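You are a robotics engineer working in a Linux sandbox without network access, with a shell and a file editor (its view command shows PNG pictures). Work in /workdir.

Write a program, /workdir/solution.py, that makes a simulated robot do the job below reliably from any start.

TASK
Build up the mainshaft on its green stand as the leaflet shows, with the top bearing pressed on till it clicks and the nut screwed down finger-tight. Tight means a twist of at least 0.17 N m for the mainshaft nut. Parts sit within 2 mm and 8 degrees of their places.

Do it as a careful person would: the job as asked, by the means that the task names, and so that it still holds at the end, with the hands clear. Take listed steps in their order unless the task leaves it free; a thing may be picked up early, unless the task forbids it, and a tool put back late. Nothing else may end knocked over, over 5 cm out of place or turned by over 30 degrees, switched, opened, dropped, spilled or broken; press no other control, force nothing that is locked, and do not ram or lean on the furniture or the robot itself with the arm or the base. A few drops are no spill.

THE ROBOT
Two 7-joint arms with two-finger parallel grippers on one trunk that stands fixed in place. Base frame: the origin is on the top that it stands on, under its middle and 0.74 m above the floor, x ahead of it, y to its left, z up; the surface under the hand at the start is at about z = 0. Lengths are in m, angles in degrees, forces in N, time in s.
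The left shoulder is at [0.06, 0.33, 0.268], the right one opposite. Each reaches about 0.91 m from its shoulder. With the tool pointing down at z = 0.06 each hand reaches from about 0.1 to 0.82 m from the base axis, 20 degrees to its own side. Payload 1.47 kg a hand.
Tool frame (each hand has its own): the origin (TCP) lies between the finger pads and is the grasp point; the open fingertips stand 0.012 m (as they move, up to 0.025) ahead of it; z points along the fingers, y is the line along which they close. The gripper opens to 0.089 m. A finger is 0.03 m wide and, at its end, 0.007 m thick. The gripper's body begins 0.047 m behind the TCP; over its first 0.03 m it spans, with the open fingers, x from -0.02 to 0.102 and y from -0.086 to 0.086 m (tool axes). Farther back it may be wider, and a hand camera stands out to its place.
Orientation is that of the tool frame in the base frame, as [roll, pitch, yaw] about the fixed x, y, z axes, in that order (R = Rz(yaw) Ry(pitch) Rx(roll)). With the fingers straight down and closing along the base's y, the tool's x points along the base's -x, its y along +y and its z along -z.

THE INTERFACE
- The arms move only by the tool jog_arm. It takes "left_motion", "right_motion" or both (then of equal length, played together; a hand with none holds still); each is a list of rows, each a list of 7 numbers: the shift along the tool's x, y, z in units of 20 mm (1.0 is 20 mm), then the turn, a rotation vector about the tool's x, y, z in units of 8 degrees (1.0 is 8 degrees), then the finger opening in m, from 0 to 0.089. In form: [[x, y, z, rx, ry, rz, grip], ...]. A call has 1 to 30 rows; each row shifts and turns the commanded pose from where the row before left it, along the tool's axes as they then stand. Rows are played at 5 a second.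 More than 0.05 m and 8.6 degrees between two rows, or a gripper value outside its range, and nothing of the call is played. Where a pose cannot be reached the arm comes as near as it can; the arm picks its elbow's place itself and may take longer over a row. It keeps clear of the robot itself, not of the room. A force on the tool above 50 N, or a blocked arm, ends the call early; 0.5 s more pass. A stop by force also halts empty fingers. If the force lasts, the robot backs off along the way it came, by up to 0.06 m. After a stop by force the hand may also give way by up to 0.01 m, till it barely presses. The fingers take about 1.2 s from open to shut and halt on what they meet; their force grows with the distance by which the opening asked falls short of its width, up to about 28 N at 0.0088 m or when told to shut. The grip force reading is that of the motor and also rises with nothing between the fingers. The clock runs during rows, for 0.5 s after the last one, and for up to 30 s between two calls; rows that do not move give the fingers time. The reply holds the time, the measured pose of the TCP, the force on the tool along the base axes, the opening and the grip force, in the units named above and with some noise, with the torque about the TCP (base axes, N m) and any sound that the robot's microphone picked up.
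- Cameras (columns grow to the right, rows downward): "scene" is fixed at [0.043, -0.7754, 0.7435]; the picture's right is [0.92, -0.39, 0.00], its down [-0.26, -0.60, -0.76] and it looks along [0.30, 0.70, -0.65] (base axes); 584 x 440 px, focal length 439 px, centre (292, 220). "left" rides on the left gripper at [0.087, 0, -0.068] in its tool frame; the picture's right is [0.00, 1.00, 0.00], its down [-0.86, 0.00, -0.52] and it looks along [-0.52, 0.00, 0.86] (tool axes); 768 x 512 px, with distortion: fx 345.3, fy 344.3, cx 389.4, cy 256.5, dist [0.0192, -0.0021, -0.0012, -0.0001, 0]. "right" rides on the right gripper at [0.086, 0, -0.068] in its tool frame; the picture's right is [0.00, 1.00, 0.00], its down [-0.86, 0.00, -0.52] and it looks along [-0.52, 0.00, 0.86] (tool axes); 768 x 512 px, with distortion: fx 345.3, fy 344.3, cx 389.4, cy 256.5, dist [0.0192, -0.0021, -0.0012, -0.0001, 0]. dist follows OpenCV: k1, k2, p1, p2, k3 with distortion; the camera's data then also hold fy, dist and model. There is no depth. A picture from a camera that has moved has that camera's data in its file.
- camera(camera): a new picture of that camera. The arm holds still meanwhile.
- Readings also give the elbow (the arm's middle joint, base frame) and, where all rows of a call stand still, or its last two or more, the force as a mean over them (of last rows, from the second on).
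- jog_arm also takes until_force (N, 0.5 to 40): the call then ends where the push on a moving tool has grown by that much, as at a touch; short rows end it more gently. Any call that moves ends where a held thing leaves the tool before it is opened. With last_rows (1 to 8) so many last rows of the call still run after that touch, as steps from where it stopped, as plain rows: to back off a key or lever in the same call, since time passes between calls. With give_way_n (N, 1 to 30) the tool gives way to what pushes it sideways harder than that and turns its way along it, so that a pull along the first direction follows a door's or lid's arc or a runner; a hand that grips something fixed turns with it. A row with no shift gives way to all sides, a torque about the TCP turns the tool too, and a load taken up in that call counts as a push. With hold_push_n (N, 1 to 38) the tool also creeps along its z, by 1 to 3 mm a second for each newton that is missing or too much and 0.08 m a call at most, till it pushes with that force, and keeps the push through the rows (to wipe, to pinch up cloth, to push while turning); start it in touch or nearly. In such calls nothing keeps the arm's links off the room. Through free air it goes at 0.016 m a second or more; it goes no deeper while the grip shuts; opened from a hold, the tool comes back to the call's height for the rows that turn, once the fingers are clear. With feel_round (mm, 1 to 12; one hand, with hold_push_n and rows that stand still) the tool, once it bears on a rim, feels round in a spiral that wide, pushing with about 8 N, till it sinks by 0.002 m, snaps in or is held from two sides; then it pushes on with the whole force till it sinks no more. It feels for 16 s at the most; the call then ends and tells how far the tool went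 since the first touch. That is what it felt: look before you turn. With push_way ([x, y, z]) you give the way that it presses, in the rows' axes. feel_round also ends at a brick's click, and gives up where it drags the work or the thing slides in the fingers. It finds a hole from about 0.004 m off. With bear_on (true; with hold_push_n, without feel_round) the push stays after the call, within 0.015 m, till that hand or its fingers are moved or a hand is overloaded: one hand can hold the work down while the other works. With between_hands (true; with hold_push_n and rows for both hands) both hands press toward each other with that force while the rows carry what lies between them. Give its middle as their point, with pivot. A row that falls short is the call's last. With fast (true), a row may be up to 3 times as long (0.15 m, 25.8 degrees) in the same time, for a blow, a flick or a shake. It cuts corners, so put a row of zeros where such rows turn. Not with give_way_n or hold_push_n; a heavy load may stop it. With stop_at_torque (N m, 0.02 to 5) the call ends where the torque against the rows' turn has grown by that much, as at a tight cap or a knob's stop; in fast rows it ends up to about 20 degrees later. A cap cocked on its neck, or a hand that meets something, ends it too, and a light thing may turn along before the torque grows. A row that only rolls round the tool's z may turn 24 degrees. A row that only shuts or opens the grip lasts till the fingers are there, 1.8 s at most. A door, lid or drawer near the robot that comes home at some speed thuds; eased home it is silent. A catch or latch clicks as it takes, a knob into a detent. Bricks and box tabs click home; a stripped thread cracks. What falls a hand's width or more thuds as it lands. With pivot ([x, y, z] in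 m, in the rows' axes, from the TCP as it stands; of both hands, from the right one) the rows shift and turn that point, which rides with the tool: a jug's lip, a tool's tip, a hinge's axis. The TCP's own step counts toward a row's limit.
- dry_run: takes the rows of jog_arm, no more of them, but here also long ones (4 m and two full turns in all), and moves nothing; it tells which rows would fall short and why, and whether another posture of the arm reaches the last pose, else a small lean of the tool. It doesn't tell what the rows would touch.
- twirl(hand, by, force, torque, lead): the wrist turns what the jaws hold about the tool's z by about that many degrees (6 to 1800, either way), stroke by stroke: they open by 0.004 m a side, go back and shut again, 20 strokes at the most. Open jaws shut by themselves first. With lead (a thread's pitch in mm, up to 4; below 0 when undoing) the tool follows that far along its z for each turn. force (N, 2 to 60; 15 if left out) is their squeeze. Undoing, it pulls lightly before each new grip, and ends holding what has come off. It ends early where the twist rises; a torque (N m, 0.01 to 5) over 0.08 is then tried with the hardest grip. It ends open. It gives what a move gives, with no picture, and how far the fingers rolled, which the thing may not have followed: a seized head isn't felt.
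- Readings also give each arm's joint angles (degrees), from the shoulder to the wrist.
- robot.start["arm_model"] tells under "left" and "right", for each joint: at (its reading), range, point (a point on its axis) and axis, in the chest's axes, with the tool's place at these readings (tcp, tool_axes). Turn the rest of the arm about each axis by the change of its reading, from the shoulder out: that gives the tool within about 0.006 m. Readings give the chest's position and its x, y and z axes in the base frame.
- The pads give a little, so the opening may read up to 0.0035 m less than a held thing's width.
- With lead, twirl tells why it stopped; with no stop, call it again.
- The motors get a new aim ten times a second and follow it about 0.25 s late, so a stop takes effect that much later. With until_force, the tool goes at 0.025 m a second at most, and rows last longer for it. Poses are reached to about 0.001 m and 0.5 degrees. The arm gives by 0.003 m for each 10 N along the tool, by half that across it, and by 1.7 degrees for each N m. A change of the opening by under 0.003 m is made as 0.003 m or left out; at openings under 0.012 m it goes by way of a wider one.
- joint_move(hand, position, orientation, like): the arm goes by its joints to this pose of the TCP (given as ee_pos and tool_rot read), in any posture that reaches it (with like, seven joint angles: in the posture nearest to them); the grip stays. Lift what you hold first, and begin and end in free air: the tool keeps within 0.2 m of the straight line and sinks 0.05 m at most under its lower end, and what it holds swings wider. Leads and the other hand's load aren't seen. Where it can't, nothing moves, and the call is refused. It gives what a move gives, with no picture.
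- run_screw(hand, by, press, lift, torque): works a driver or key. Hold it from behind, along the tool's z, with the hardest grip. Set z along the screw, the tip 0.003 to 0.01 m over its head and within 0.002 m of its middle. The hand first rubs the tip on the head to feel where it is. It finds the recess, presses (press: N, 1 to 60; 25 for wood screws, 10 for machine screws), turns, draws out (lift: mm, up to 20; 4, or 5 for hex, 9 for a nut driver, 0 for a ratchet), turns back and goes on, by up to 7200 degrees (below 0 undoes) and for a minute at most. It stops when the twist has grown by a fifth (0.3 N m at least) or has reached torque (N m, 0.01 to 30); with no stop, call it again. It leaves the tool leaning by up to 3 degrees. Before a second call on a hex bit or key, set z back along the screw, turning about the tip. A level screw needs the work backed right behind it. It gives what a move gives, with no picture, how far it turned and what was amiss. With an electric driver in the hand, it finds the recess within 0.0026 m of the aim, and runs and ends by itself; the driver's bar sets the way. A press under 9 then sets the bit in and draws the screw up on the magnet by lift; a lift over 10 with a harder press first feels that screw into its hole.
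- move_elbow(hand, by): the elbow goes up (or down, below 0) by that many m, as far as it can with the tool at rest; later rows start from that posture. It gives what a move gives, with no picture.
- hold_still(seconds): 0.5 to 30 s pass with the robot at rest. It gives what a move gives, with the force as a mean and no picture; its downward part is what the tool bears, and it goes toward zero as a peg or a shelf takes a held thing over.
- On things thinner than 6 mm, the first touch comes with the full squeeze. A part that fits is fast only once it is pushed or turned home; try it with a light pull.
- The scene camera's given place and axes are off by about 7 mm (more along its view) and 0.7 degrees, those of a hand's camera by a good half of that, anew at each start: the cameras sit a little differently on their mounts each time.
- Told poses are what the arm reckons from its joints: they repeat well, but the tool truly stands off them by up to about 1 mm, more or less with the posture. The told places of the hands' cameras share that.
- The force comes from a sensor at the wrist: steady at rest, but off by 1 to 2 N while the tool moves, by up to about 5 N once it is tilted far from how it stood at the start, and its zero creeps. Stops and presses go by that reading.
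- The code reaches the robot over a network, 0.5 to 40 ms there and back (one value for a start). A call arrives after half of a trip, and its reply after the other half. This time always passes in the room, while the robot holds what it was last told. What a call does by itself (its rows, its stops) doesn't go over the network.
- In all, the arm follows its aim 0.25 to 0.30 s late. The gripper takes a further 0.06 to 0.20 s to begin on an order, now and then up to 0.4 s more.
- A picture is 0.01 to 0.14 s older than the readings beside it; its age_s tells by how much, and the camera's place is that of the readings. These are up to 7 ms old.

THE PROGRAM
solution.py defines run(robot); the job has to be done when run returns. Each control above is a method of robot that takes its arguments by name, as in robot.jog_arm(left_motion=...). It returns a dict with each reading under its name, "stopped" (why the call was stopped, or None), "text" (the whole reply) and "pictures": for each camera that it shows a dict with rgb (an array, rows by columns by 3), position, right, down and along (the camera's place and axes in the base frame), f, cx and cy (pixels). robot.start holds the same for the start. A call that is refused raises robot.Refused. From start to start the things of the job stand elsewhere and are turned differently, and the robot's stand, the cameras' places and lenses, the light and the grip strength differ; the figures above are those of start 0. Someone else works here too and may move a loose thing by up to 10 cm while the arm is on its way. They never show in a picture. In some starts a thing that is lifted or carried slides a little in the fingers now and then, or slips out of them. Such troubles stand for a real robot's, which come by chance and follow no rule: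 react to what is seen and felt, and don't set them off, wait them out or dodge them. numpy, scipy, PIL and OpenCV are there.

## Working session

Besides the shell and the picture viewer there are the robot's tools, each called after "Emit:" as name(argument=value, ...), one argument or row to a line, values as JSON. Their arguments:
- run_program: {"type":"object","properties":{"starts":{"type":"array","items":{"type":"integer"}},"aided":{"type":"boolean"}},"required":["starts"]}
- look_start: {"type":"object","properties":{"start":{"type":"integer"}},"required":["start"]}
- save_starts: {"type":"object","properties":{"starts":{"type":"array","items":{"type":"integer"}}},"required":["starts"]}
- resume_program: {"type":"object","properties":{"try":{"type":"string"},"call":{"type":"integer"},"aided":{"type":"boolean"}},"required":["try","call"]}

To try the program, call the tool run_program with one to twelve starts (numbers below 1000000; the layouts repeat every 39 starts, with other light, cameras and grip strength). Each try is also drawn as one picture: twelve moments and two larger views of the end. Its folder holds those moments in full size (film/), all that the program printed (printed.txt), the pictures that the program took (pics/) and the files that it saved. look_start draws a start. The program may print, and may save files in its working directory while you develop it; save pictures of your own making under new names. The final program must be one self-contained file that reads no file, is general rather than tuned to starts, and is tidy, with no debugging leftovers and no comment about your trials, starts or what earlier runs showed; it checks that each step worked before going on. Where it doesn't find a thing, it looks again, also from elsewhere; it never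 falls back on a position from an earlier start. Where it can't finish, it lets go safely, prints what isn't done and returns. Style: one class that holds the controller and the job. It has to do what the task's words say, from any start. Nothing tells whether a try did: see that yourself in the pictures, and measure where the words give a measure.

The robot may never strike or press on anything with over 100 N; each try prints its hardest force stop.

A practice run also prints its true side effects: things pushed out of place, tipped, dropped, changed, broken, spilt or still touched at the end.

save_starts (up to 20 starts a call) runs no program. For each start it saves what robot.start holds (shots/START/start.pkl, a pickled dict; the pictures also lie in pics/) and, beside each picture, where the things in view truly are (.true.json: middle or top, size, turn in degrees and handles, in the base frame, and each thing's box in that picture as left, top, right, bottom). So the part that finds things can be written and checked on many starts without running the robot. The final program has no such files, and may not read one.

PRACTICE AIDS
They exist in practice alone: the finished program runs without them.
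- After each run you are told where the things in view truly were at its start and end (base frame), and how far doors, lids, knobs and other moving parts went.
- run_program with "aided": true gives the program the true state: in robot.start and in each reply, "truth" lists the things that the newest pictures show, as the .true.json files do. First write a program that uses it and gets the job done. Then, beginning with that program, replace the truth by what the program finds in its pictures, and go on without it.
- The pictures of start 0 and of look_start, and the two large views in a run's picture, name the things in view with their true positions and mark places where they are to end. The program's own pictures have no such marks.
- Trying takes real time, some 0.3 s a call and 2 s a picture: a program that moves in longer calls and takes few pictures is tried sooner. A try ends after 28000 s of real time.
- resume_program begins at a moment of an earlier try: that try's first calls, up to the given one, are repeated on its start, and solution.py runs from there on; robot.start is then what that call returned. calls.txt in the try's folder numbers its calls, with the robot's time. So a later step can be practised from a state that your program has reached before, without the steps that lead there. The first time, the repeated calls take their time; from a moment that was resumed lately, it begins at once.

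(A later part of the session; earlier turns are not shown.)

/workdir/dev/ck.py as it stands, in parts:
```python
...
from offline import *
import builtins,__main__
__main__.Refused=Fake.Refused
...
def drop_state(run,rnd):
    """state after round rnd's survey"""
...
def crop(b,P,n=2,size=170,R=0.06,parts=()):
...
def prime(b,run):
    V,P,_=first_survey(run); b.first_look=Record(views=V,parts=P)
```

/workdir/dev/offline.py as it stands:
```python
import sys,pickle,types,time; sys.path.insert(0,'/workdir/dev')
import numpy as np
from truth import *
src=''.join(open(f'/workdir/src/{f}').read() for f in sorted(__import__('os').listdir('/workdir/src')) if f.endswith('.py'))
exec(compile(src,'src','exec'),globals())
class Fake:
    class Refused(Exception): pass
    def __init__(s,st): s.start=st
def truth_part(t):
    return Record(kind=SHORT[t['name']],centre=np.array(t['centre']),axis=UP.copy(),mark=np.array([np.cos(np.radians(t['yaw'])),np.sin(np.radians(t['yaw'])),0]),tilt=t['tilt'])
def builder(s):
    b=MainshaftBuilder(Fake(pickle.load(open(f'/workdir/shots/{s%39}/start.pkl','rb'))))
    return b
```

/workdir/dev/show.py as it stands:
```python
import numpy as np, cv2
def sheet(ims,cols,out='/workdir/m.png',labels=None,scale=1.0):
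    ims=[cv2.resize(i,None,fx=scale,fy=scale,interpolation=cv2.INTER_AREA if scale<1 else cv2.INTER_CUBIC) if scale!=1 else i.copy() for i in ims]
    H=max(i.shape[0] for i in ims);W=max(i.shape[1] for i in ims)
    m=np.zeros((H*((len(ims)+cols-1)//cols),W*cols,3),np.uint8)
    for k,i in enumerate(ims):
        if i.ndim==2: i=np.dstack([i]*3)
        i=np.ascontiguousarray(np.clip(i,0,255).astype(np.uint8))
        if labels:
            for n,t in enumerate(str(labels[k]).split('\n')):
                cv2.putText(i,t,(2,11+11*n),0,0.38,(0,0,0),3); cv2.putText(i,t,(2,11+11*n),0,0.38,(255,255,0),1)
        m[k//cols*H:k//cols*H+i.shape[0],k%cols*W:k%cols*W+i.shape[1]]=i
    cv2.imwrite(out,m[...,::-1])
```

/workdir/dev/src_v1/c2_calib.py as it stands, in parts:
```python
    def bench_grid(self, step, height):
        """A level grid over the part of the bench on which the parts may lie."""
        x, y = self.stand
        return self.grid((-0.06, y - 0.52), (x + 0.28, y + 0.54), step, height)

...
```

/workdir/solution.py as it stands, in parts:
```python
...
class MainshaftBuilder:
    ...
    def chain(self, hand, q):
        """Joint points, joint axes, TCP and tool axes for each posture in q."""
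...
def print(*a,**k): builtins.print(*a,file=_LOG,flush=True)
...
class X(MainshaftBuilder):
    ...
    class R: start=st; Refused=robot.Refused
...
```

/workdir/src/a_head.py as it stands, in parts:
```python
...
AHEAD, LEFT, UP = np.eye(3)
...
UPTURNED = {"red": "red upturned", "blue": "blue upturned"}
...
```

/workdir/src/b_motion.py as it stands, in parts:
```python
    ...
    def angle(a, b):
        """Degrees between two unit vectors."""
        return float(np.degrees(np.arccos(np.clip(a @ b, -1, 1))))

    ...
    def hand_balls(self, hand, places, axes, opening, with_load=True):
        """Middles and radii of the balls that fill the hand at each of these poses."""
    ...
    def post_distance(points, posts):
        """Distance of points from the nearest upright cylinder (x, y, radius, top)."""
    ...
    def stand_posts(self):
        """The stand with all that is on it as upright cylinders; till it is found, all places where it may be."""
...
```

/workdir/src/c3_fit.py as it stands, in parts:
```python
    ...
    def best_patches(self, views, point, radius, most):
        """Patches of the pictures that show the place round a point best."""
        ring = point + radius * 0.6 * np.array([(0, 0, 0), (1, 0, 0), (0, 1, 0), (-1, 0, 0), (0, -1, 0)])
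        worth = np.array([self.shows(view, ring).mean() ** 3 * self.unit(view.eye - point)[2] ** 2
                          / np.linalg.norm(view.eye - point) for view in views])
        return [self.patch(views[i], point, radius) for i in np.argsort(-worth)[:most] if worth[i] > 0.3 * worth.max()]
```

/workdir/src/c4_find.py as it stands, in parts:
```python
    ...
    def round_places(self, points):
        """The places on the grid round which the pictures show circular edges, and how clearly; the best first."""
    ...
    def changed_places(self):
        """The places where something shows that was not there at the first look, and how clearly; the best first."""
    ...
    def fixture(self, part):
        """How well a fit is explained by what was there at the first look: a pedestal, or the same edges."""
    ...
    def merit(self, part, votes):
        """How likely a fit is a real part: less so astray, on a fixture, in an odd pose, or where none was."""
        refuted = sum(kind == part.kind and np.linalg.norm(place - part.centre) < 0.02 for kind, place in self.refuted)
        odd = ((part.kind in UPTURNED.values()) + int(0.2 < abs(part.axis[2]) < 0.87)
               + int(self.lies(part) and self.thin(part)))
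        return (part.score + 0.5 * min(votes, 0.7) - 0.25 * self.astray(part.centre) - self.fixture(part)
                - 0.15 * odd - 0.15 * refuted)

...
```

Emit:
resume_program(
  try="048_start1001",
  call=99,
)

```text
start 1001: the program ran to its end; ended at 136 s after 3 calls; force stops 1, the hardest at 52 N; side effects: ms nut is still touched; picture: runs/050_start1001/film.png
truly, at the start (base frame, m): copper thrust ring middle [0.211, -0.079, 0.019], turned -95.0 degrees; needle bearing middle [0.404, 0.13, 0.018], turned 56.0 degrees; red-ringed gear middle [0.388, 0.206, 0.022], turned 24.0 degrees; brass synchro ring middle [0.19, 0.17, 0.02], turned -57.0 degrees; synchro hub middle [0.397, -0.219, 0.018], turned 145.0 degrees; grooved shift sleeve middle [0.275, 0.17, 0.021], turned -35.0 degrees; brass synchro ring middle [0.289, -0.172, 0.02], turned -29.0 degrees; needle bearing middle [0.322, -0.311, 0.018], turned 136.0 degrees; blue-ringed gear middle [0.17, -0.193, 0.022], turned -39.0 degrees; yellow-ringed gear middle [0.119, 0.025, 0.009], turned -86.0 degrees; green-ringed gear middle [0.3, -0.066, 0.017], turned 57.0 degrees; black lock washer middle [0.275, 0.34, 0.019], turned 53.0 degrees; mainshaft bearing middle [0.113, -0.09, 0.007], turned 101.0 degrees; mainshaft nut middle [0.34, 0.03, 0.007], turned -176.0 degrees; mainshaft leaflet middle [0.573, 0.067, 0.133], turned -90.0 degrees; left gear board middle [0.275, 0.255, 0.009], turned -90.0 degrees
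truly, at the end (base frame, m): copper thrust ring middle [0.286, 0.121, 0.008], turned 69.0 degrees; needle bearing middle [0.404, 0.13, 0.018], turned 56.0 degrees; brass synchro ring middle [0.19, 0.17, 0.02], turned -57.0 degrees; synchro hub middle [0.397, -0.219, 0.018], turned 145.0 degrees; grooved shift sleeve middle [0.275, 0.17, 0.021], turned -35.0 degrees; brass synchro ring middle [0.289, -0.172, 0.02], turned -29.0 degrees; needle bearing middle [0.322, -0.311, 0.018], turned 136.0 degrees; blue-ringed gear middle [0.17, -0.193, 0.022], turned -39.0 degrees; yellow-ringed gear middle [0.119, 0.025, 0.009], turned -86.0 degrees; green-ringed gear middle [0.3, -0.066, 0.017], turned 57.0 degrees; mainshaft bearing middle [0.113, -0.09, 0.007], turned 101.0 degrees; mainshaft nut middle [0.305, 0.025, 0.087], turned -106.0 degrees; right gear board middle [0.289, -0.172, 0.009], turned -95.0 degrees; left gear board middle [0.275, 0.255, 0.009], turned -90.0 degrees; mainshaft leaflet middle [0.573, 0.067, 0.133], turned -90.0 degrees
[ 45.1  -0.5   2.  139.1   0.1  41.5  21.1] [-97.1 -25.1  -2.5 135.   -1.1  70.1  13.4] 0.0241
1.0 False [ 53.1   1.    8.5 137.9 -26.4  50.5 122.6] [ 69.  21.   0. 108. -13.  90. 164.] [1.6, 0.3, -1.3] stopped (left hand): the force on the tool passed its limit at 52 N (the readings are from after the stop); the commanded pose is now the measured one
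```

```bash
cd /workdir; cp dev/final_v1.py solution.py; python - <<'EOF'
import glob,re,sys
sys.path.insert(0,'/workdir/dev')
from ck import *
np.set_printoptions(suppress=True,precision=2,linewidth=200)
for f in sorted(glob.glob('runs/*/log.txt')):
    L=open(f).read().splitlines(); last=None
    for i,l in enumerate(L):
        if l.startswith('plan '): last=i
        if re.search(r'STOP [\d.]+ stopped \((left|right) hand\): the held',l) and L[i+1].startswith('off posture') and last and i-last<9 and not any('held' in m for m in L[last:i]):
            v=lambda s:[np.array(x.split(),float) for x in re.findall(r'\[([^\]]*)\]',s)]
            A=v(L[last])[0]; S,G=v(L[i+1]); h=L[i+1].split()[2]
            b=builder(int(f.split('start')[1].split('/')[0]))
            q=np.linspace(A,G,101); _,_,t,R=b.chain(h,q); _,_,ts,Rs=b.chain(h,S)
            ang=lambda R1:np.degrees(Rotation.from_matrix(R1@Rs[0].T).magnitude())
            e=np.linalg.norm(t-ts,axis=1)*1000+ang(R)*3; k=e.argmin()
            s=np.linspace(0,1,101)[:,None]; tc=t[0]+s*(t[-1]-t[0]); Rc=Rotation.from_rotvec(s*Rotation.from_matrix(R[-1]@R[0].T).as_rotvec()).as_matrix()@R[0]
            e2=np.linalg.norm(tc-ts,axis=1)*1000+ang(Rc)*3; k2=e2.argmin()
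            print(f[5:18],h[0],A,S.round(),G,'joint line %d%% %.0fmm %.0fdeg'%(k,np.linalg.norm(t[k]-ts)*1000,ang(R)[k]),'straight %d%% %.0fmm %.0fdeg'%(k2,np.linalg.norm(tc[k2]-ts)*1000,ang(Rc)[k2]))
EOF
```

```text
(no output)
```

```bash
cd /workdir; grep -h -B5 -A2 -E "STOP [0-9.]+ stopped \((left|right) hand\): the held" runs/*/log.txt | cut -c1-150 | head -70; ls runs | wc -l; ls runs/*/log.txt | wc -l
```

```text
== hub 241.2
plan right 135 15 0.018 0.9 [-58. -40.   0. 169.  -4.  65. -11.]
  #16 sight hub [ 137.2 -479.5   10. ] tilt 2 score 0.58
  #17 sight hub [ 137.1 -479.4    9.8] tilt 1 score 0.65
  closed r 136.9 -479.6 31.2  F [0.4, 0.3, 0.1] -0.01 w 0.0451 27.7 
  STOP 261.1 stopped (right hand): the held thing left the tool; the commanded pose is now the measured one
   ['heard: thud'] 261.1
Mishap: the synchro hub slipped out of the fingers.
--
== bearing 1005.9
plan right 60 15 0.018 0.91 [-85. -31.  -2. 167.  16.  71.  25.]
  #63 sight bearing [ 143.7 -455.1   13.7] tilt 16 score 0.77
  #64 sight bearing [ 144.8 -453.1   12.7] tilt 16 score 0.75
  closed r 141.4 -457.7 31.4  F [0.0, 0.7, 0.4] 0.04 w 0.0464 28.0 
  STOP 1021.4 stopped (right hand): the held thing left the tool; the commanded pose is now the measured one
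   ['heard: thud'] 1021.4
Mishap: the mainshaft bearing slipped out of the fingers.
--
== washer 856.0
plan left 120 0 0.018 0.08 [-11. -28.  -0. 162.  -0.  46. -71.]
  #67 sight washer [337.3 386.7  17.2] tilt 6 score 0.95
  #68 sight washer [337.7 385.5  19.1] tilt 1 score 0.85
  closed l 337.7 386.0 41.1  F [-0.8, -1.5, -0.1] 0.02 w 0.0304 28.4 
  STOP 874.9 stopped (left hand): the held thing left the tool; the commanded pose is now the measured one
Mishap: the lock washer slipped out of the fingers.
== washer 876.2
--
== bearing 921.5
plan right 345 -28 0.018 3.33 [-36. -37.   1. 170.  -9.  74. 165.]
  #68 sight bearing [ 121.2 -427.6    7. ] tilt 0 score 1.06
  #69 sight bearing [ 121.8 -427.3    7.3] tilt 0 score 0.90
  closed r 126.6 -428.0 29.0  F [0.4, -0.3, 0.3] -0.01 w 0.0468 27.8 
  STOP 939.6 stopped (right hand): the held thing left the tool; the commanded pose is now the measured one
   ['heard: thud'] 939.6
off posture right [ 35.3 -52.1   4.9 154.7 -19.6  58.4  53.7] [ 57. -54.  -0. 158. -20.  55.  45.]
--
== nut 863.9
plan left 165.6262093621218 15 0.018 1.73 [  7. -34.   0. 165.  -2.  64.  -6.]
  #73 sight nut [247.7 316.1  15.9] tilt 0 score 0.98
  #74 sight nut [247.7 316.1  15.4] tilt 1 score 1.01
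  closed l 248.4 315.7 37.8  F [-0.1, -0.4, 1.1] 0.0 w 0.0239 28.0 
  STOP 876.8 stopped (left hand): the held thing left the tool; the commanded pose is now the measured one
   ['heard: thud'] 876.8
off posture left [ 17.1 -28.2   0.3 153.   -1.9  69.   -5.3] [ 57.  -3.   0. 109.  -1.  89.  -3.]
--
== bearing 955.8
plan right 210 0 0.018 0.22 [ 34.   2.  -0. 137.   0.  41.   4.]
  #67 sight bearing [407.8 -94.3   6.2] tilt 1 score 1.15
  #68 sight bearing [407.7 -94.    6.1] tilt 0 score 1.15
  closed r 408.0 -93.9 25.9  F [0.2, 0.2, 0.6] 0.0 w 0.0469 27.8 
  STOP 968.7 stopped (right hand): the held thing left the tool; the commanded pose is now the measured one
   ['heard: thud'] 968.7
off posture right [ 38.7 -24.5  -0.7 132.5  -0.6  69.9   6. ] [ 46. -32.   0. 137.   0.  75.   6.]
--
== bearing 841.2
plan right 150 15 0.018 2.02 [  9. -59. -45. 171. -34.  79.  29.]
  #65 sight bearing [ 182.4 -405.5    6.9] tilt 1 score 0.88
  #66 sight bearing [ 182.3 -405.2    7.5] tilt 1 score 0.89
  closed r 181.8 -405.1 26.9  F [0.2, -0.1, -0.4] -0.01 w 0.0456 27.7 
  STOP 858.3 stopped (right hand): the held thing left the tool; the commanded pose is now the measured one
   ['heard: thud'] 858.3
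off posture right [ 52.5  -5.    0.3 112.3  -3.   88.   -1. ] [ 57.  -3.   0. 110.  -1.  89.  -3.]
--
  #68 on shaft -1.5 0.1/0.14 bearing [278.8  -0.2 178.5] tilt 1 score 0.14
plan right 225 0 0.018 0.13 [ 36.  -5.   0. 143.  -0.  42.  -9.]
  #69 sight bearing [374.7 -99.3  16.4] tilt 1 score 1.04
  #70 sight bearing [374.5 -99.7  16.1] tilt 1 score 1.01
  closed r 374.2 -100.3 34.6  F [-0.6, -0.3, -0.6] 0.0 w 0.0452 28.4 
  STOP 944.6 stopped (right hand): the held thing left the tool; the commanded pose is now the measured one
   ['heard: thud'] 944.6
147
93
```

```bash
cd /workdir; python - <<'EOF'
import glob,re,sys
sys.path.insert(0,'/workdir/dev')
from ck import *
np.set_printoptions(suppress=True,precision=2,linewidth=200)
for f in sorted(glob.glob('runs/*/log.txt')):
    L=[l for l in open(f).read().splitlines() if 'heard' not in l]; last=None
    for i,l in enumerate(L[:-1]):
        if l.startswith('plan '): last=i
        if re.search(r'STOP [\d.]+ stopped \((left|right) hand\): the held',l) and L[i+1].startswith('off posture') and last and i-last<6 and not any('held' in m for m in L[last:i]):
            v=lambda s:[np.array(x.split(),float) for x in re.findall(r'\[([^\]]*)\]',s)]
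            A=v(L[last])[0]; S,G=v(L[i+1]); h=L[i+1].split()[2]
            b=builder(int(f.split('start')[1].split('/')[0]))
            q=np.linspace(A,G,101); _,_,t,R=b.chain(h,q); _,_,ts,Rs=b.chain(h,S)
            ang=lambda R1:np.degrees(Rotation.from_matrix(R1@Rs[0].T).magnitude())
            e=np.linalg.norm(t-ts,axis=1)*1000+ang(R)*3; k=e.argmin()
            s=np.linspace(0,1,101)[:,None]; tc=t[0]+s*(t[-1]-t[0]); Rc=Rotation.from_rotvec(s*Rotation.from_matrix(R[-1]@R[0].T).as_rotvec()).as_matrix()@R[0]
            e2=np.linalg.norm(tc-ts,axis=1)*1000+ang(Rc)*3; k2=e2.argmin()
            print(f[5:18],h[0],A,S.round(),G,'joint line %d%% %.0fmm %.0fdeg'%(k,np.linalg.norm(t[k]-ts)*1000,ang(R)[k]),'straight %d%% %.0fmm %.0fdeg'%(k2,np.linalg.norm(tc[k2]-ts)*1000,ang(Rc)[k2]))
EOF
```

```text
032_start120/ r [-36. -37.   1. 170.  -9.  74. 165.] [ 35. -52.   5. 155. -20.  58.  54.] [ 57. -54.  -0. 158. -20.  55.  45.] joint line 87% 60mm 7deg straight 100% 103mm 28deg
032_start137/ l [  7. -34.   0. 165.  -2.  64.  -6.] [ 17. -28.   0. 153.  -2.  69.  -5.] [ 57.  -3.   0. 109.  -1.  89.  -3.] joint line 22% 5mm 1deg straight 20% 41mm 1deg
033_start148/ r [ 34.   2.  -0. 137.   0.  41.   4.] [ 39. -24.  -1. 132.  -1.  70.   6.] [ 46. -32.   0. 137.   0.  75.   6.] joint line 77% 48mm 6deg straight 78% 53mm 6deg
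040_start156/ r [  9. -59. -45. 171. -34.  79.  29.] [ 52.  -5.   0. 112.  -3.  88.  -1.] [ 57.  -3.   0. 110.  -1.  89.  -3.] joint line 95% 6mm 1deg straight 95% 32mm 3deg
040_start156/ r [ 36.  -5.   0. 143.  -0.  42.  -9.] [ 40. -16.   0. 126.   0.  68.  -6.] [ 56. -16.  -0. 124.  -0.  71.  -4.] joint line 59% 74mm 7deg straight 58% 73mm 7deg
040_start166/ r [ 46.  -5.   0. 141.  -0.  44. -29.] [ 46. -10.   3. 118.   0.  71.  -8.] [ 60.  -8.  -0. 116.  -0.  72.  -0.] joint line 86% 70mm 5deg straight 85% 69mm 5deg
047_start1001 l [ 47.  -0.  -0. 139.   0.  41.  21.] [ 77. -15.   6. 130.  -9.  63.  82.] [ 93.  14.  -0. 122. -44.  84. 144.] joint line 46% 204mm 23deg straight 39% 207mm 13deg
047_start1010 l [  8. -32.  -0. 165.   0.  47.  23.] [ 16. -36.   1. 164.   1.  52.  10.] [  62.  -17.    0.  158.    0.   39. -118.] joint line 11% 25mm 1deg straight 0% 44mm 21deg
047_start1023 r [ 67. -16.  -0. 154.   0.  42. 142.] [-32. -41.   0. 157.  10.  67. -80.] [ -66.  -19.   -0.  159.   15.   78. -165.] joint line 72% 113mm 25deg straight 77% 168mm 27deg
048_start1001 l [ 13. -37.   0. 169.  -0.  48. -17.] [ 43. -57.   1. 169.   2.  61. -14.] [ 82. -56.   0. 166.   4.  50. -10.] joint line 44% 42mm 2deg straight 43% 25mm 4deg
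```

```bash
cd /workdir; ls runs/050_start1001/film runs/050_start1001/pics; cat runs/050_start1001/calls.txt | tail -5
```

```text
runs/050_start1001/film:
00_132s.png
01_132s.png
02_132s.png
03_136s.png
04_136s.png
05_136s.png
06_136s.png
07_136s.png
08_136s.png
09_136s.png
10_136s.png
11_136s.png

runs/050_start1001/pics:
121_left.json
121_left.png
122_scene.json
122_scene.png
98 132.2 s jog_arm
99 133.3 s jog_arm
100 136.1 s joint_move
101 136.1 s camera
102 136.1 s camera
```

View /workdir/runs/050_start1001/film.png

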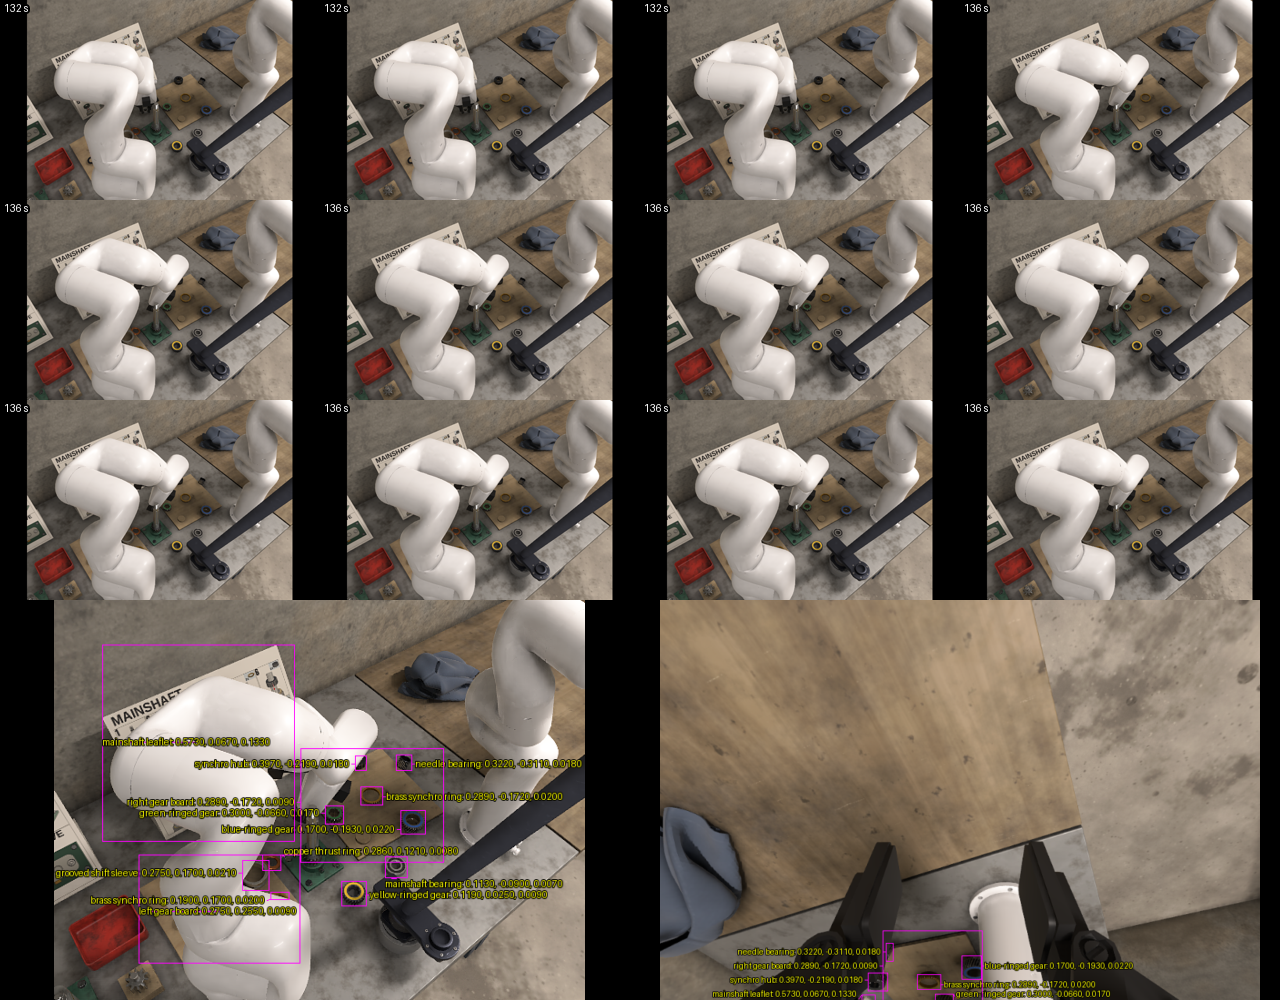

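```bash
cd /workdir/dev; cat > /tmp/j.py <<'EOF'
import sys; sys.path.insert(0,'/workdir/dev')
from ck import *
np.set_printoptions(suppress=True,precision=3,linewidth=200)
b=drop_state('048_start1001',0); b.stack_top=0
A=np.array([45.1,-0.5,2,139.1,0.1,41.5,21.1]); G=np.array([69,21,0,108,-13,90,164.])
b.arms['left'].held=Record(kind='nut',centre=np.array([0,0,0.021]),axis=-UP)
q=np.linspace(A,G,21); _,_,t,R=b.chain('left',q)
s=np.linspace(0,1,21)[:,None]; tc=t[0]+s*(t[-1]-t[0]); Rc=Rotation.from_rotvec(s*Rotation.from_matrix(R[-1]@R[0].T).as_rotvec()).as_matrix()@R[0]
for S in ([63.1,0.9,-1.5,137.4,-26.1,51.6,123.6],[53.1,1,8.5,137.9,-26.4,50.5,122.6]):
    _,_,ts,Rs=b.chain('left',np.array(S)); print(ts)
    for nm,RR,tt in (('joint',R,t),('slerp',Rc,tc)):
        a=np.degrees(Rotation.from_matrix(RR@Rs[0].T).magnitude()); k=a.argmin(); print(nm,k*5,a[k].round(1),tt[k])
for RR,tt in ((R,t),(Rc,tc)):
    balls,rad=b.hand_balls('left',tt,RR,0.024); g=b.post_distance(balls,b.stand_posts())-rad; print((g.min(axis=1)*1000).round(),g.argmin(axis=1))
EOF
python /tmp/j.py
```

```text
[[0.3   0.021 0.11 ]]
joint 60 21.6 [0.278 0.005 0.111]
slerp 60 10.9 [0.284 0.011 0.123]
[[0.299 0.02  0.107]]
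joint 60 21.6 [0.278 0.005 0.111]
slerp 60 11.1 [0.284 0.011 0.123]
[62. 61. 60. 57. 52. 48. 42. 34. 27. 21. 16. 12. 11. 11. 14. 17. 14. 12. 11. 11. 12.] [ 5  4  4  6  6  6 12 12 12 12 12 12 12 12 12 24 24 24 24 24 24]
[62. 56. 50. 45. 37. 30. 24. 20. 17. 14.  8.  4.  3.  4.  7. 12. 15. 12. 10. 10. 12.] [ 5  4  4  4  6  6  6  6  6 12 12 12 12 12 12 12 14 24 24 24 24]
```

```bash
cd /workdir/dev; cat > /tmp/h.py <<'EOF'
import sys,re; sys.path.insert(0,'/workdir/dev')
from ck import *
from show import sheet
from multiprocessing import Pool
cv2.setNumThreads(1)
np.set_printoptions(suppress=True,precision=2,linewidth=200)
R=sys.argv[1]; pat=sys.argv[2]
C=[]
for f in sorted(glob.glob('/workdir/runs/%s_*/log.txt'%R)):
    for l in open(f):
        m=re.match(r'RESULT (\d+) (\d) (\w+) rel \[(.*)\] tilt (\d+): (.*)',l)
        if m and re.search(pat,m[6]) and float(m[4].split()[2])>0: C.append((int(m[1]),int(m[2]),m[3],np.array(m[4].split(),float)/1000,int(m[5])))
def one(c):
    n,k,kind,rel,tilt=c
    run='%s_start%d'%(R,n); b=drop_state(run,k); prime(b,run); P=rel+np.r_[b.stand,0]
    out='%d/%d %s t%d'%(n,k,kind,tilt); kinds=[kind]+([UPTURNED[kind]] if kind in UPTURNED else []); best=[]
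    for nm,C,guess in (('round',b.round_places(b.bench_grid(0.002,0.022)),b.guesses),('changed',b.changed_places(),b.fallen_guesses)):
        d=[np.linalg.norm((p-P)[:2]) for p,v in C]; i=int(np.argmin(d))
        G=[(b.merit(p,C[i][1]),p) for p in guess(b.views,C[i][0],kinds)]
        g=max(G,key=lambda x:x[0]) if G else None
        out+=' | %s #%d d%.0f'%(nm,i,d[i]*1000)+(' m%.2f s%.2f fx%.2f t%.0f e%.0f'%(g[0],g[1].score,b.fixture(g[1]),b.angle(g[1].axis,UP),1000*np.linalg.norm(g[1].centre-P)) if g else '')
        best+=[g] if g else []
    out+=' | np %d'%len(b.best_patches(b.views,P,0.042,5))+' | took '+str([(p.kind,round(float(p.score),2),round(b.angle(p.axis,UP))) for p in b.parts if np.linalg.norm((p.centre-P)[:2])<0.03])
    c=crop(b,P,3,150,0.06,[max(best,key=lambda x:x[0])[1]] if best else []); c+=[np.zeros((150,150,3),np.uint8)]*(3-len(c))
    return out,c
if __name__=='__main__':
    ims=[];labs=[]
    with Pool(2) as Q:
        for o,c in Q.imap(one,C): print(o,flush=True); ims+=c; labs+=[o.split('|')[0],'','']
    sheet(ims,9,labels=labs)
EOF
time python /tmp/h.py 048 "NOT FOUND|not where"
```

```text
1001/2 nut t127 | round #106 d10 | changed #2 d54 m0.57 s0.22 fx0.00 t83 e36 | np 4 | took []
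1005/0 nut t90 | round #50 d8 m0.33 s0.21 fx0.03 t5 e7 | changed #4 d25 m0.45 s0.26 fx0.16 t92 e26 | np 3 | took []
1005/1 spacer t32 | round #15 d3 m0.74 s0.49 fx0.00 t26 e2 | changed #12 d11 m0.72 s0.52 fx0.00 t33 e2 | np 5 | took [('washer', 0.38, 27)]
1005/1 needle t92 | round #30 d2 | changed #10 d5 m0.59 s0.24 fx0.00 t84 e6 | np 5 | took [('spacer', 0.29, 93)]
1010/0 nut t0 | round #10 d1 m1.06 s0.74 fx0.03 t1 e1 | changed #7 d2 m1.06 s0.74 fx0.03 t1 e1 | np 5 | took [('nut', 0.74, 0)]
1010/0 blue t180 | round #7 d2 m0.91 s0.71 fx0.00 t2 e1 | changed #6 d9 m0.91 s0.71 fx0.00 t1 e1 | np 4 | took [('red upturned', 0.74, 0)]
1010/0 red t156 | round #9 d3 m0.86 s0.66 fx0.00 t24 e0 | changed #1 d4 m0.86 s0.66 fx0.00 t23 e1 | np 5 | took []
1014/0 needle t90 | round #23 d3 m0.41 s0.36 fx0.14 t11 e3 | changed #0 d10 m0.73 s0.48 fx0.10 t90 e2 | np 4 | took []
1014/1 washer t39 | round #14 d1 m0.79 s0.68 fx0.00 t40 e2 | changed #3 d6 m0.80 s0.60 fx0.00 t38 e2 | np 5 | took [('washer', 0.68, 40)]
1014/2 blue t149 | round #17 d10 m0.50 s0.44 fx0.00 t24 e5 | changed #15 d17 m0.61 s0.56 fx0.00 t32 e2 | np 5 | took [('needle', 0.34, 26)]
1014/2 needle t88 | round #55 d22 | changed #9 d11 m0.62 s0.29 fx0.01 t86 e3 | np 5 | took []
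1019/2 nut t0 | round #0 d17 m0.68 s0.33 fx0.00 t4 e18 | changed #9 d24 m0.59 s0.24 fx0.00 t94 e21 | np 5 | took [('bearing', 0.6, 10)]
1028/1 green t156 | round #6 d3 m1.04 s0.70 fx0.01 t22 e1 | changed #15 d8 m1.05 s0.70 fx0.01 t23 e1 | np 5 | took [('green', 0.7, 22)]
1028/1 shift t25 | round #6 d1 m0.90 s0.55 fx0.01 t24 e1 | changed #15 d5 m0.93 s0.58 fx0.01 t25 e1 | np 5 | took [('green', 0.7, 22)]
1033/0 yellow t90 | round #18 d7 | changed #2 d11 m0.82 s0.47 fx0.00 t90 e2 | np 3 | took [('yellow', 0.48, 90)]
real	1m5.050s
user	2m2.927s
sys	0m3.097s
```

View /workdir/m.png

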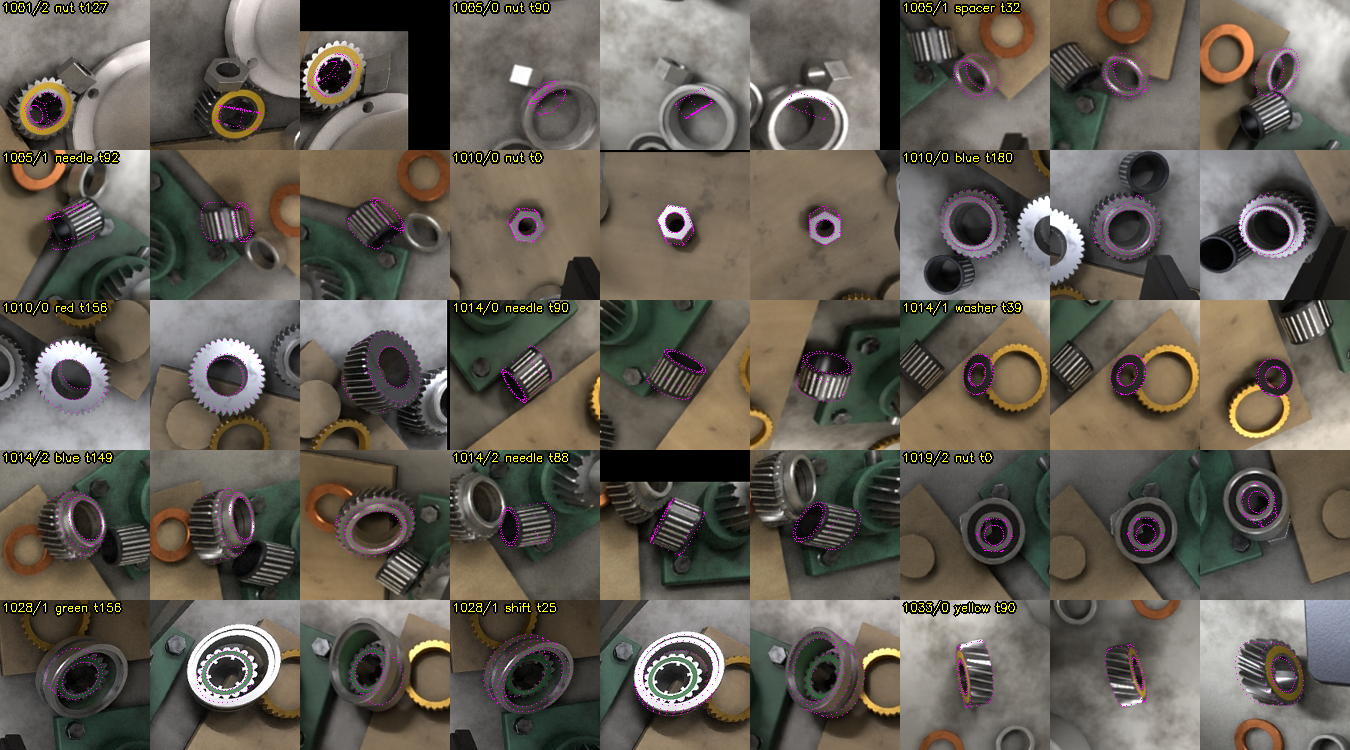

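```bash
cd /workdir; grep -B7 "RESULT 1033 0 yellow" runs/048_start1033/log.txt | cut -c1-200; grep -B12 "RESULT 1014 1 washer" runs/048_start1014/log.txt | cut -c1-150; grep -B1 "RESULT 1014 0 needle" runs/048_start1014/log.txt | tr ';' '\n' | grep needle; grep -B5 "RESULT 1010 0 nut" runs/048_start1010/log.txt | cut -c1-150;  grep -B14 "RESULT 1019 1 washer" runs/048_start1019/log.txt | cut -c1-150; cat dev/fits.py
```

```text
  closed l 187.7 -171.0 40.0  F [0.0, 0.0, 0.7] 0.0 w 0.0404 28.4 
   ['heard: thud'] 185.1
DROPPED copper [ 126.  -127.1  141.8] -20
survey 16 views 241.6 {'left': (True, array([ 1.8,  0. ,  0.5, -3.8, -2.4,  7. ])), 'right': (True, array([ 2.5,  1.8,  3.2,  4. , -3.6, -5.9]))} 2 boards
  blue 314 -261 32 t26 1.04; copper 126 -137 2 t0 1.03; bearing 240 -445 7 t0 1.03; washer 284 237 19 t0 0.91; green 408 -297 14 t20 0.87; brass 193 70 20 t0 0.86; red 100 5 13 t0 0.75; needle 312 180
plan left 92.1234855636152 0 0.018 3.24 [ 54.   3.  35. 134.  -2.  44.   3.]
  #8 sight yellow [  67.1 -102.3   21.1] tilt 92 score -0.19
RESULT 1033 0 yellow rel [-162.9  -52.    24. ] tilt 90: FAILED RuntimeError('the yellow-ringed gear is not where it was seen')
  #25 sight washer [260.8 102.1  18.1] tilt 37 score 0.80
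  #26 sight washer [260.8 102.3  18.7] tilt 37 score 0.79
  closed l 258.4 103.1 37.8  F [2.2, -2.1, 0.2] 0.0 w 0.03 27.7 
  put down pitch -55 l 374.6 233.6 35.4 TOUCH F [1.7, -0.9, 1.4] 0.17 w 0.03 27.5 
plan left 120 0 0.018 0.56 [ 15. -18.   0. 156.  -0.  42. -45.]
  #27 sight washer [370.4 248.5   9. ] tilt 0 score 1.04
  #28 sight washer [370.6 248.   10.3] tilt 1 score 1.01
  touch -3.3 l 371.2 247.4 31.3 TOUCH F [0.2, -0.5, 1.0] 0.01 w 0.0492 0.2 
  closed l 371.1 247.3 33.8  F [-0.6, -1.4, 1.2] 0.01 w 0.0192 0.5 
The grip on the lock washer did not hold.
plan left 165 0 0.018 0.58 [ 15. -18.   0. 156.  -0.  42.  -0.]
  #29 sight washer [360.2 252.3  12.7] tilt 17 score -0.11
RESULT 1014 1 washer rel [-17.5 101.6  20. ] tilt 39: FAILED RuntimeError('the lock washer is not where it was seen')
 needle 190 269 17 t20 0.72
 needle 558 418 16 t88 0.40
RESULT 1014 0 needle rel [11.5 65.6 16. ] tilt 90: NOT FOUND
  #9 sight nut [334.1 145.6  15.6] tilt 1 score 0.97
  closed l 333.6 145.6 36.9  F [0.5, -0.3, -0.9] -0.01 w 0.012 0.1 
The grip on the mainshaft nut did not hold.
plan left 59.760611307258856 0 0.018 0.1 [ 34. -17.   0. 154.   0.  43. -86.]
  #10 sight nut [327.2 165.   11.2] tilt 5 score 0.00
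RESULT 1010 0 nut rel [ 53.8 145.1  16. ] tilt 0: FAILED RuntimeError('the mainshaft nut is not where it was seen')
plan right 120 0 0.018 0.66 [ 44. -27.   0. 162.   0.  45. 104.]
  #29 sight hub [ 267.8 -130.2   18.3] tilt 2 score 0.45
  #30 sight hub [ 268.2 -130.7   19.1] tilt 3 score 0.46
  closed r 268.0 -130.1 39.4  F [0.2, -0.4, 0.2] 0.02 w 0.0451 27.8 
  put down pitch 0 r 253.0 150.0 39.4 TOUCH F [0.6, 0.2, -1.7] 0.0 w 0.0451 28.0 
plan right 90 15 0.018 3.27 [108. -67. -61. 165. 118. -41.   8.]
  #31 sight washer [ 232.7 -112.5    6.6] tilt 20 score 0.49
  #32 sight washer [ 232.4 -109.9    5.5] tilt 21 score 0.42
  touch -2.3 r 232.2 -121.0 28.0 TOUCH F [0.0, 0.2, 2.2] 0.06 w 0.0488 0.0 
  closed r 232.5 -122.3 30.4  F [0.4, -0.8, 1.4] 0.03 w 0.0301 28.2 
refused right [100.2 -59.9 -61.2 164.7 128.2 -32.1  -6.3] [ 76. -37. -31. 143.  64.  28.  -4.]
  STOP 704.8 stopped in row 3 (right hand): the held thing left the tool; the commanded pose is now the measured one
jogged [ 95.5 -56.1 -55.9 161.3 118.1 -21.9  -6.8] stopped in row 3 (right hand): the held thing left the tool; the commanded pose is now the measured
off posture right [ 95.5 -56.1 -55.9 161.3 118.1 -21.9  -6.8] [ 59. -16.   0. 122.  -0.  89.  -1.]
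RESULT 1019 1 washer rel [  0.9 -63.4   7. ] tilt 160: FAILED RuntimeError('the lock washer slipped out of the fingers')
import sys; sys.path.insert(0,'/workdir/dev')
from sv import *
from show import sheet
def getfits(run):
    L=pickle.load(open(glob.glob(f'/workdir/runs/{run}/log.pkl')[0],'rb'))
    return [(tag,Record(**f),Record(**v),t) for tag,f,v,t in L['fits']],L
if __name__=='__main__':
    b=builder(0); ims=[];labs=[]
    for arg in sys.argv[1:]:
        run,ids=arg.split(':'); F,_=getfits(run)
        for i in (range(len(F)) if ids=='all' else [k for k in range(len(F)) if ids in F[k][0]+' '+F[k][1].kind] if not ids[0].isdigit() else map(int,ids.split(','))):
            tag,f,v,t=F[i]; ims.append(draw(b,f,Record(view=v),220,R=min(v.rgb.shape[0]/2,345*1.0*max(KINDS[f.kind].width,0.036)/((f.centre-v.eye)@v.axes[2])))); labs.append('%s #%d %s %s\n%.2f z%.1f t%.0f'%(run.split('start')[-1],i,tag,f.kind,f.score,f.centre[2]*1000,b.angle(f.axis,UP)))
    sheet(ims,6,labels=labs)
```

```bash
cd /workdir/dev; python fits.py 048_start1033:8 048_start1019:31,32 048_start1010:9,10 048_start1014:25 && ls -la ../m.png
```

```text
-rw-r--r-- 1 agent agent 354286 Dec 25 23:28 ../m.png
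```

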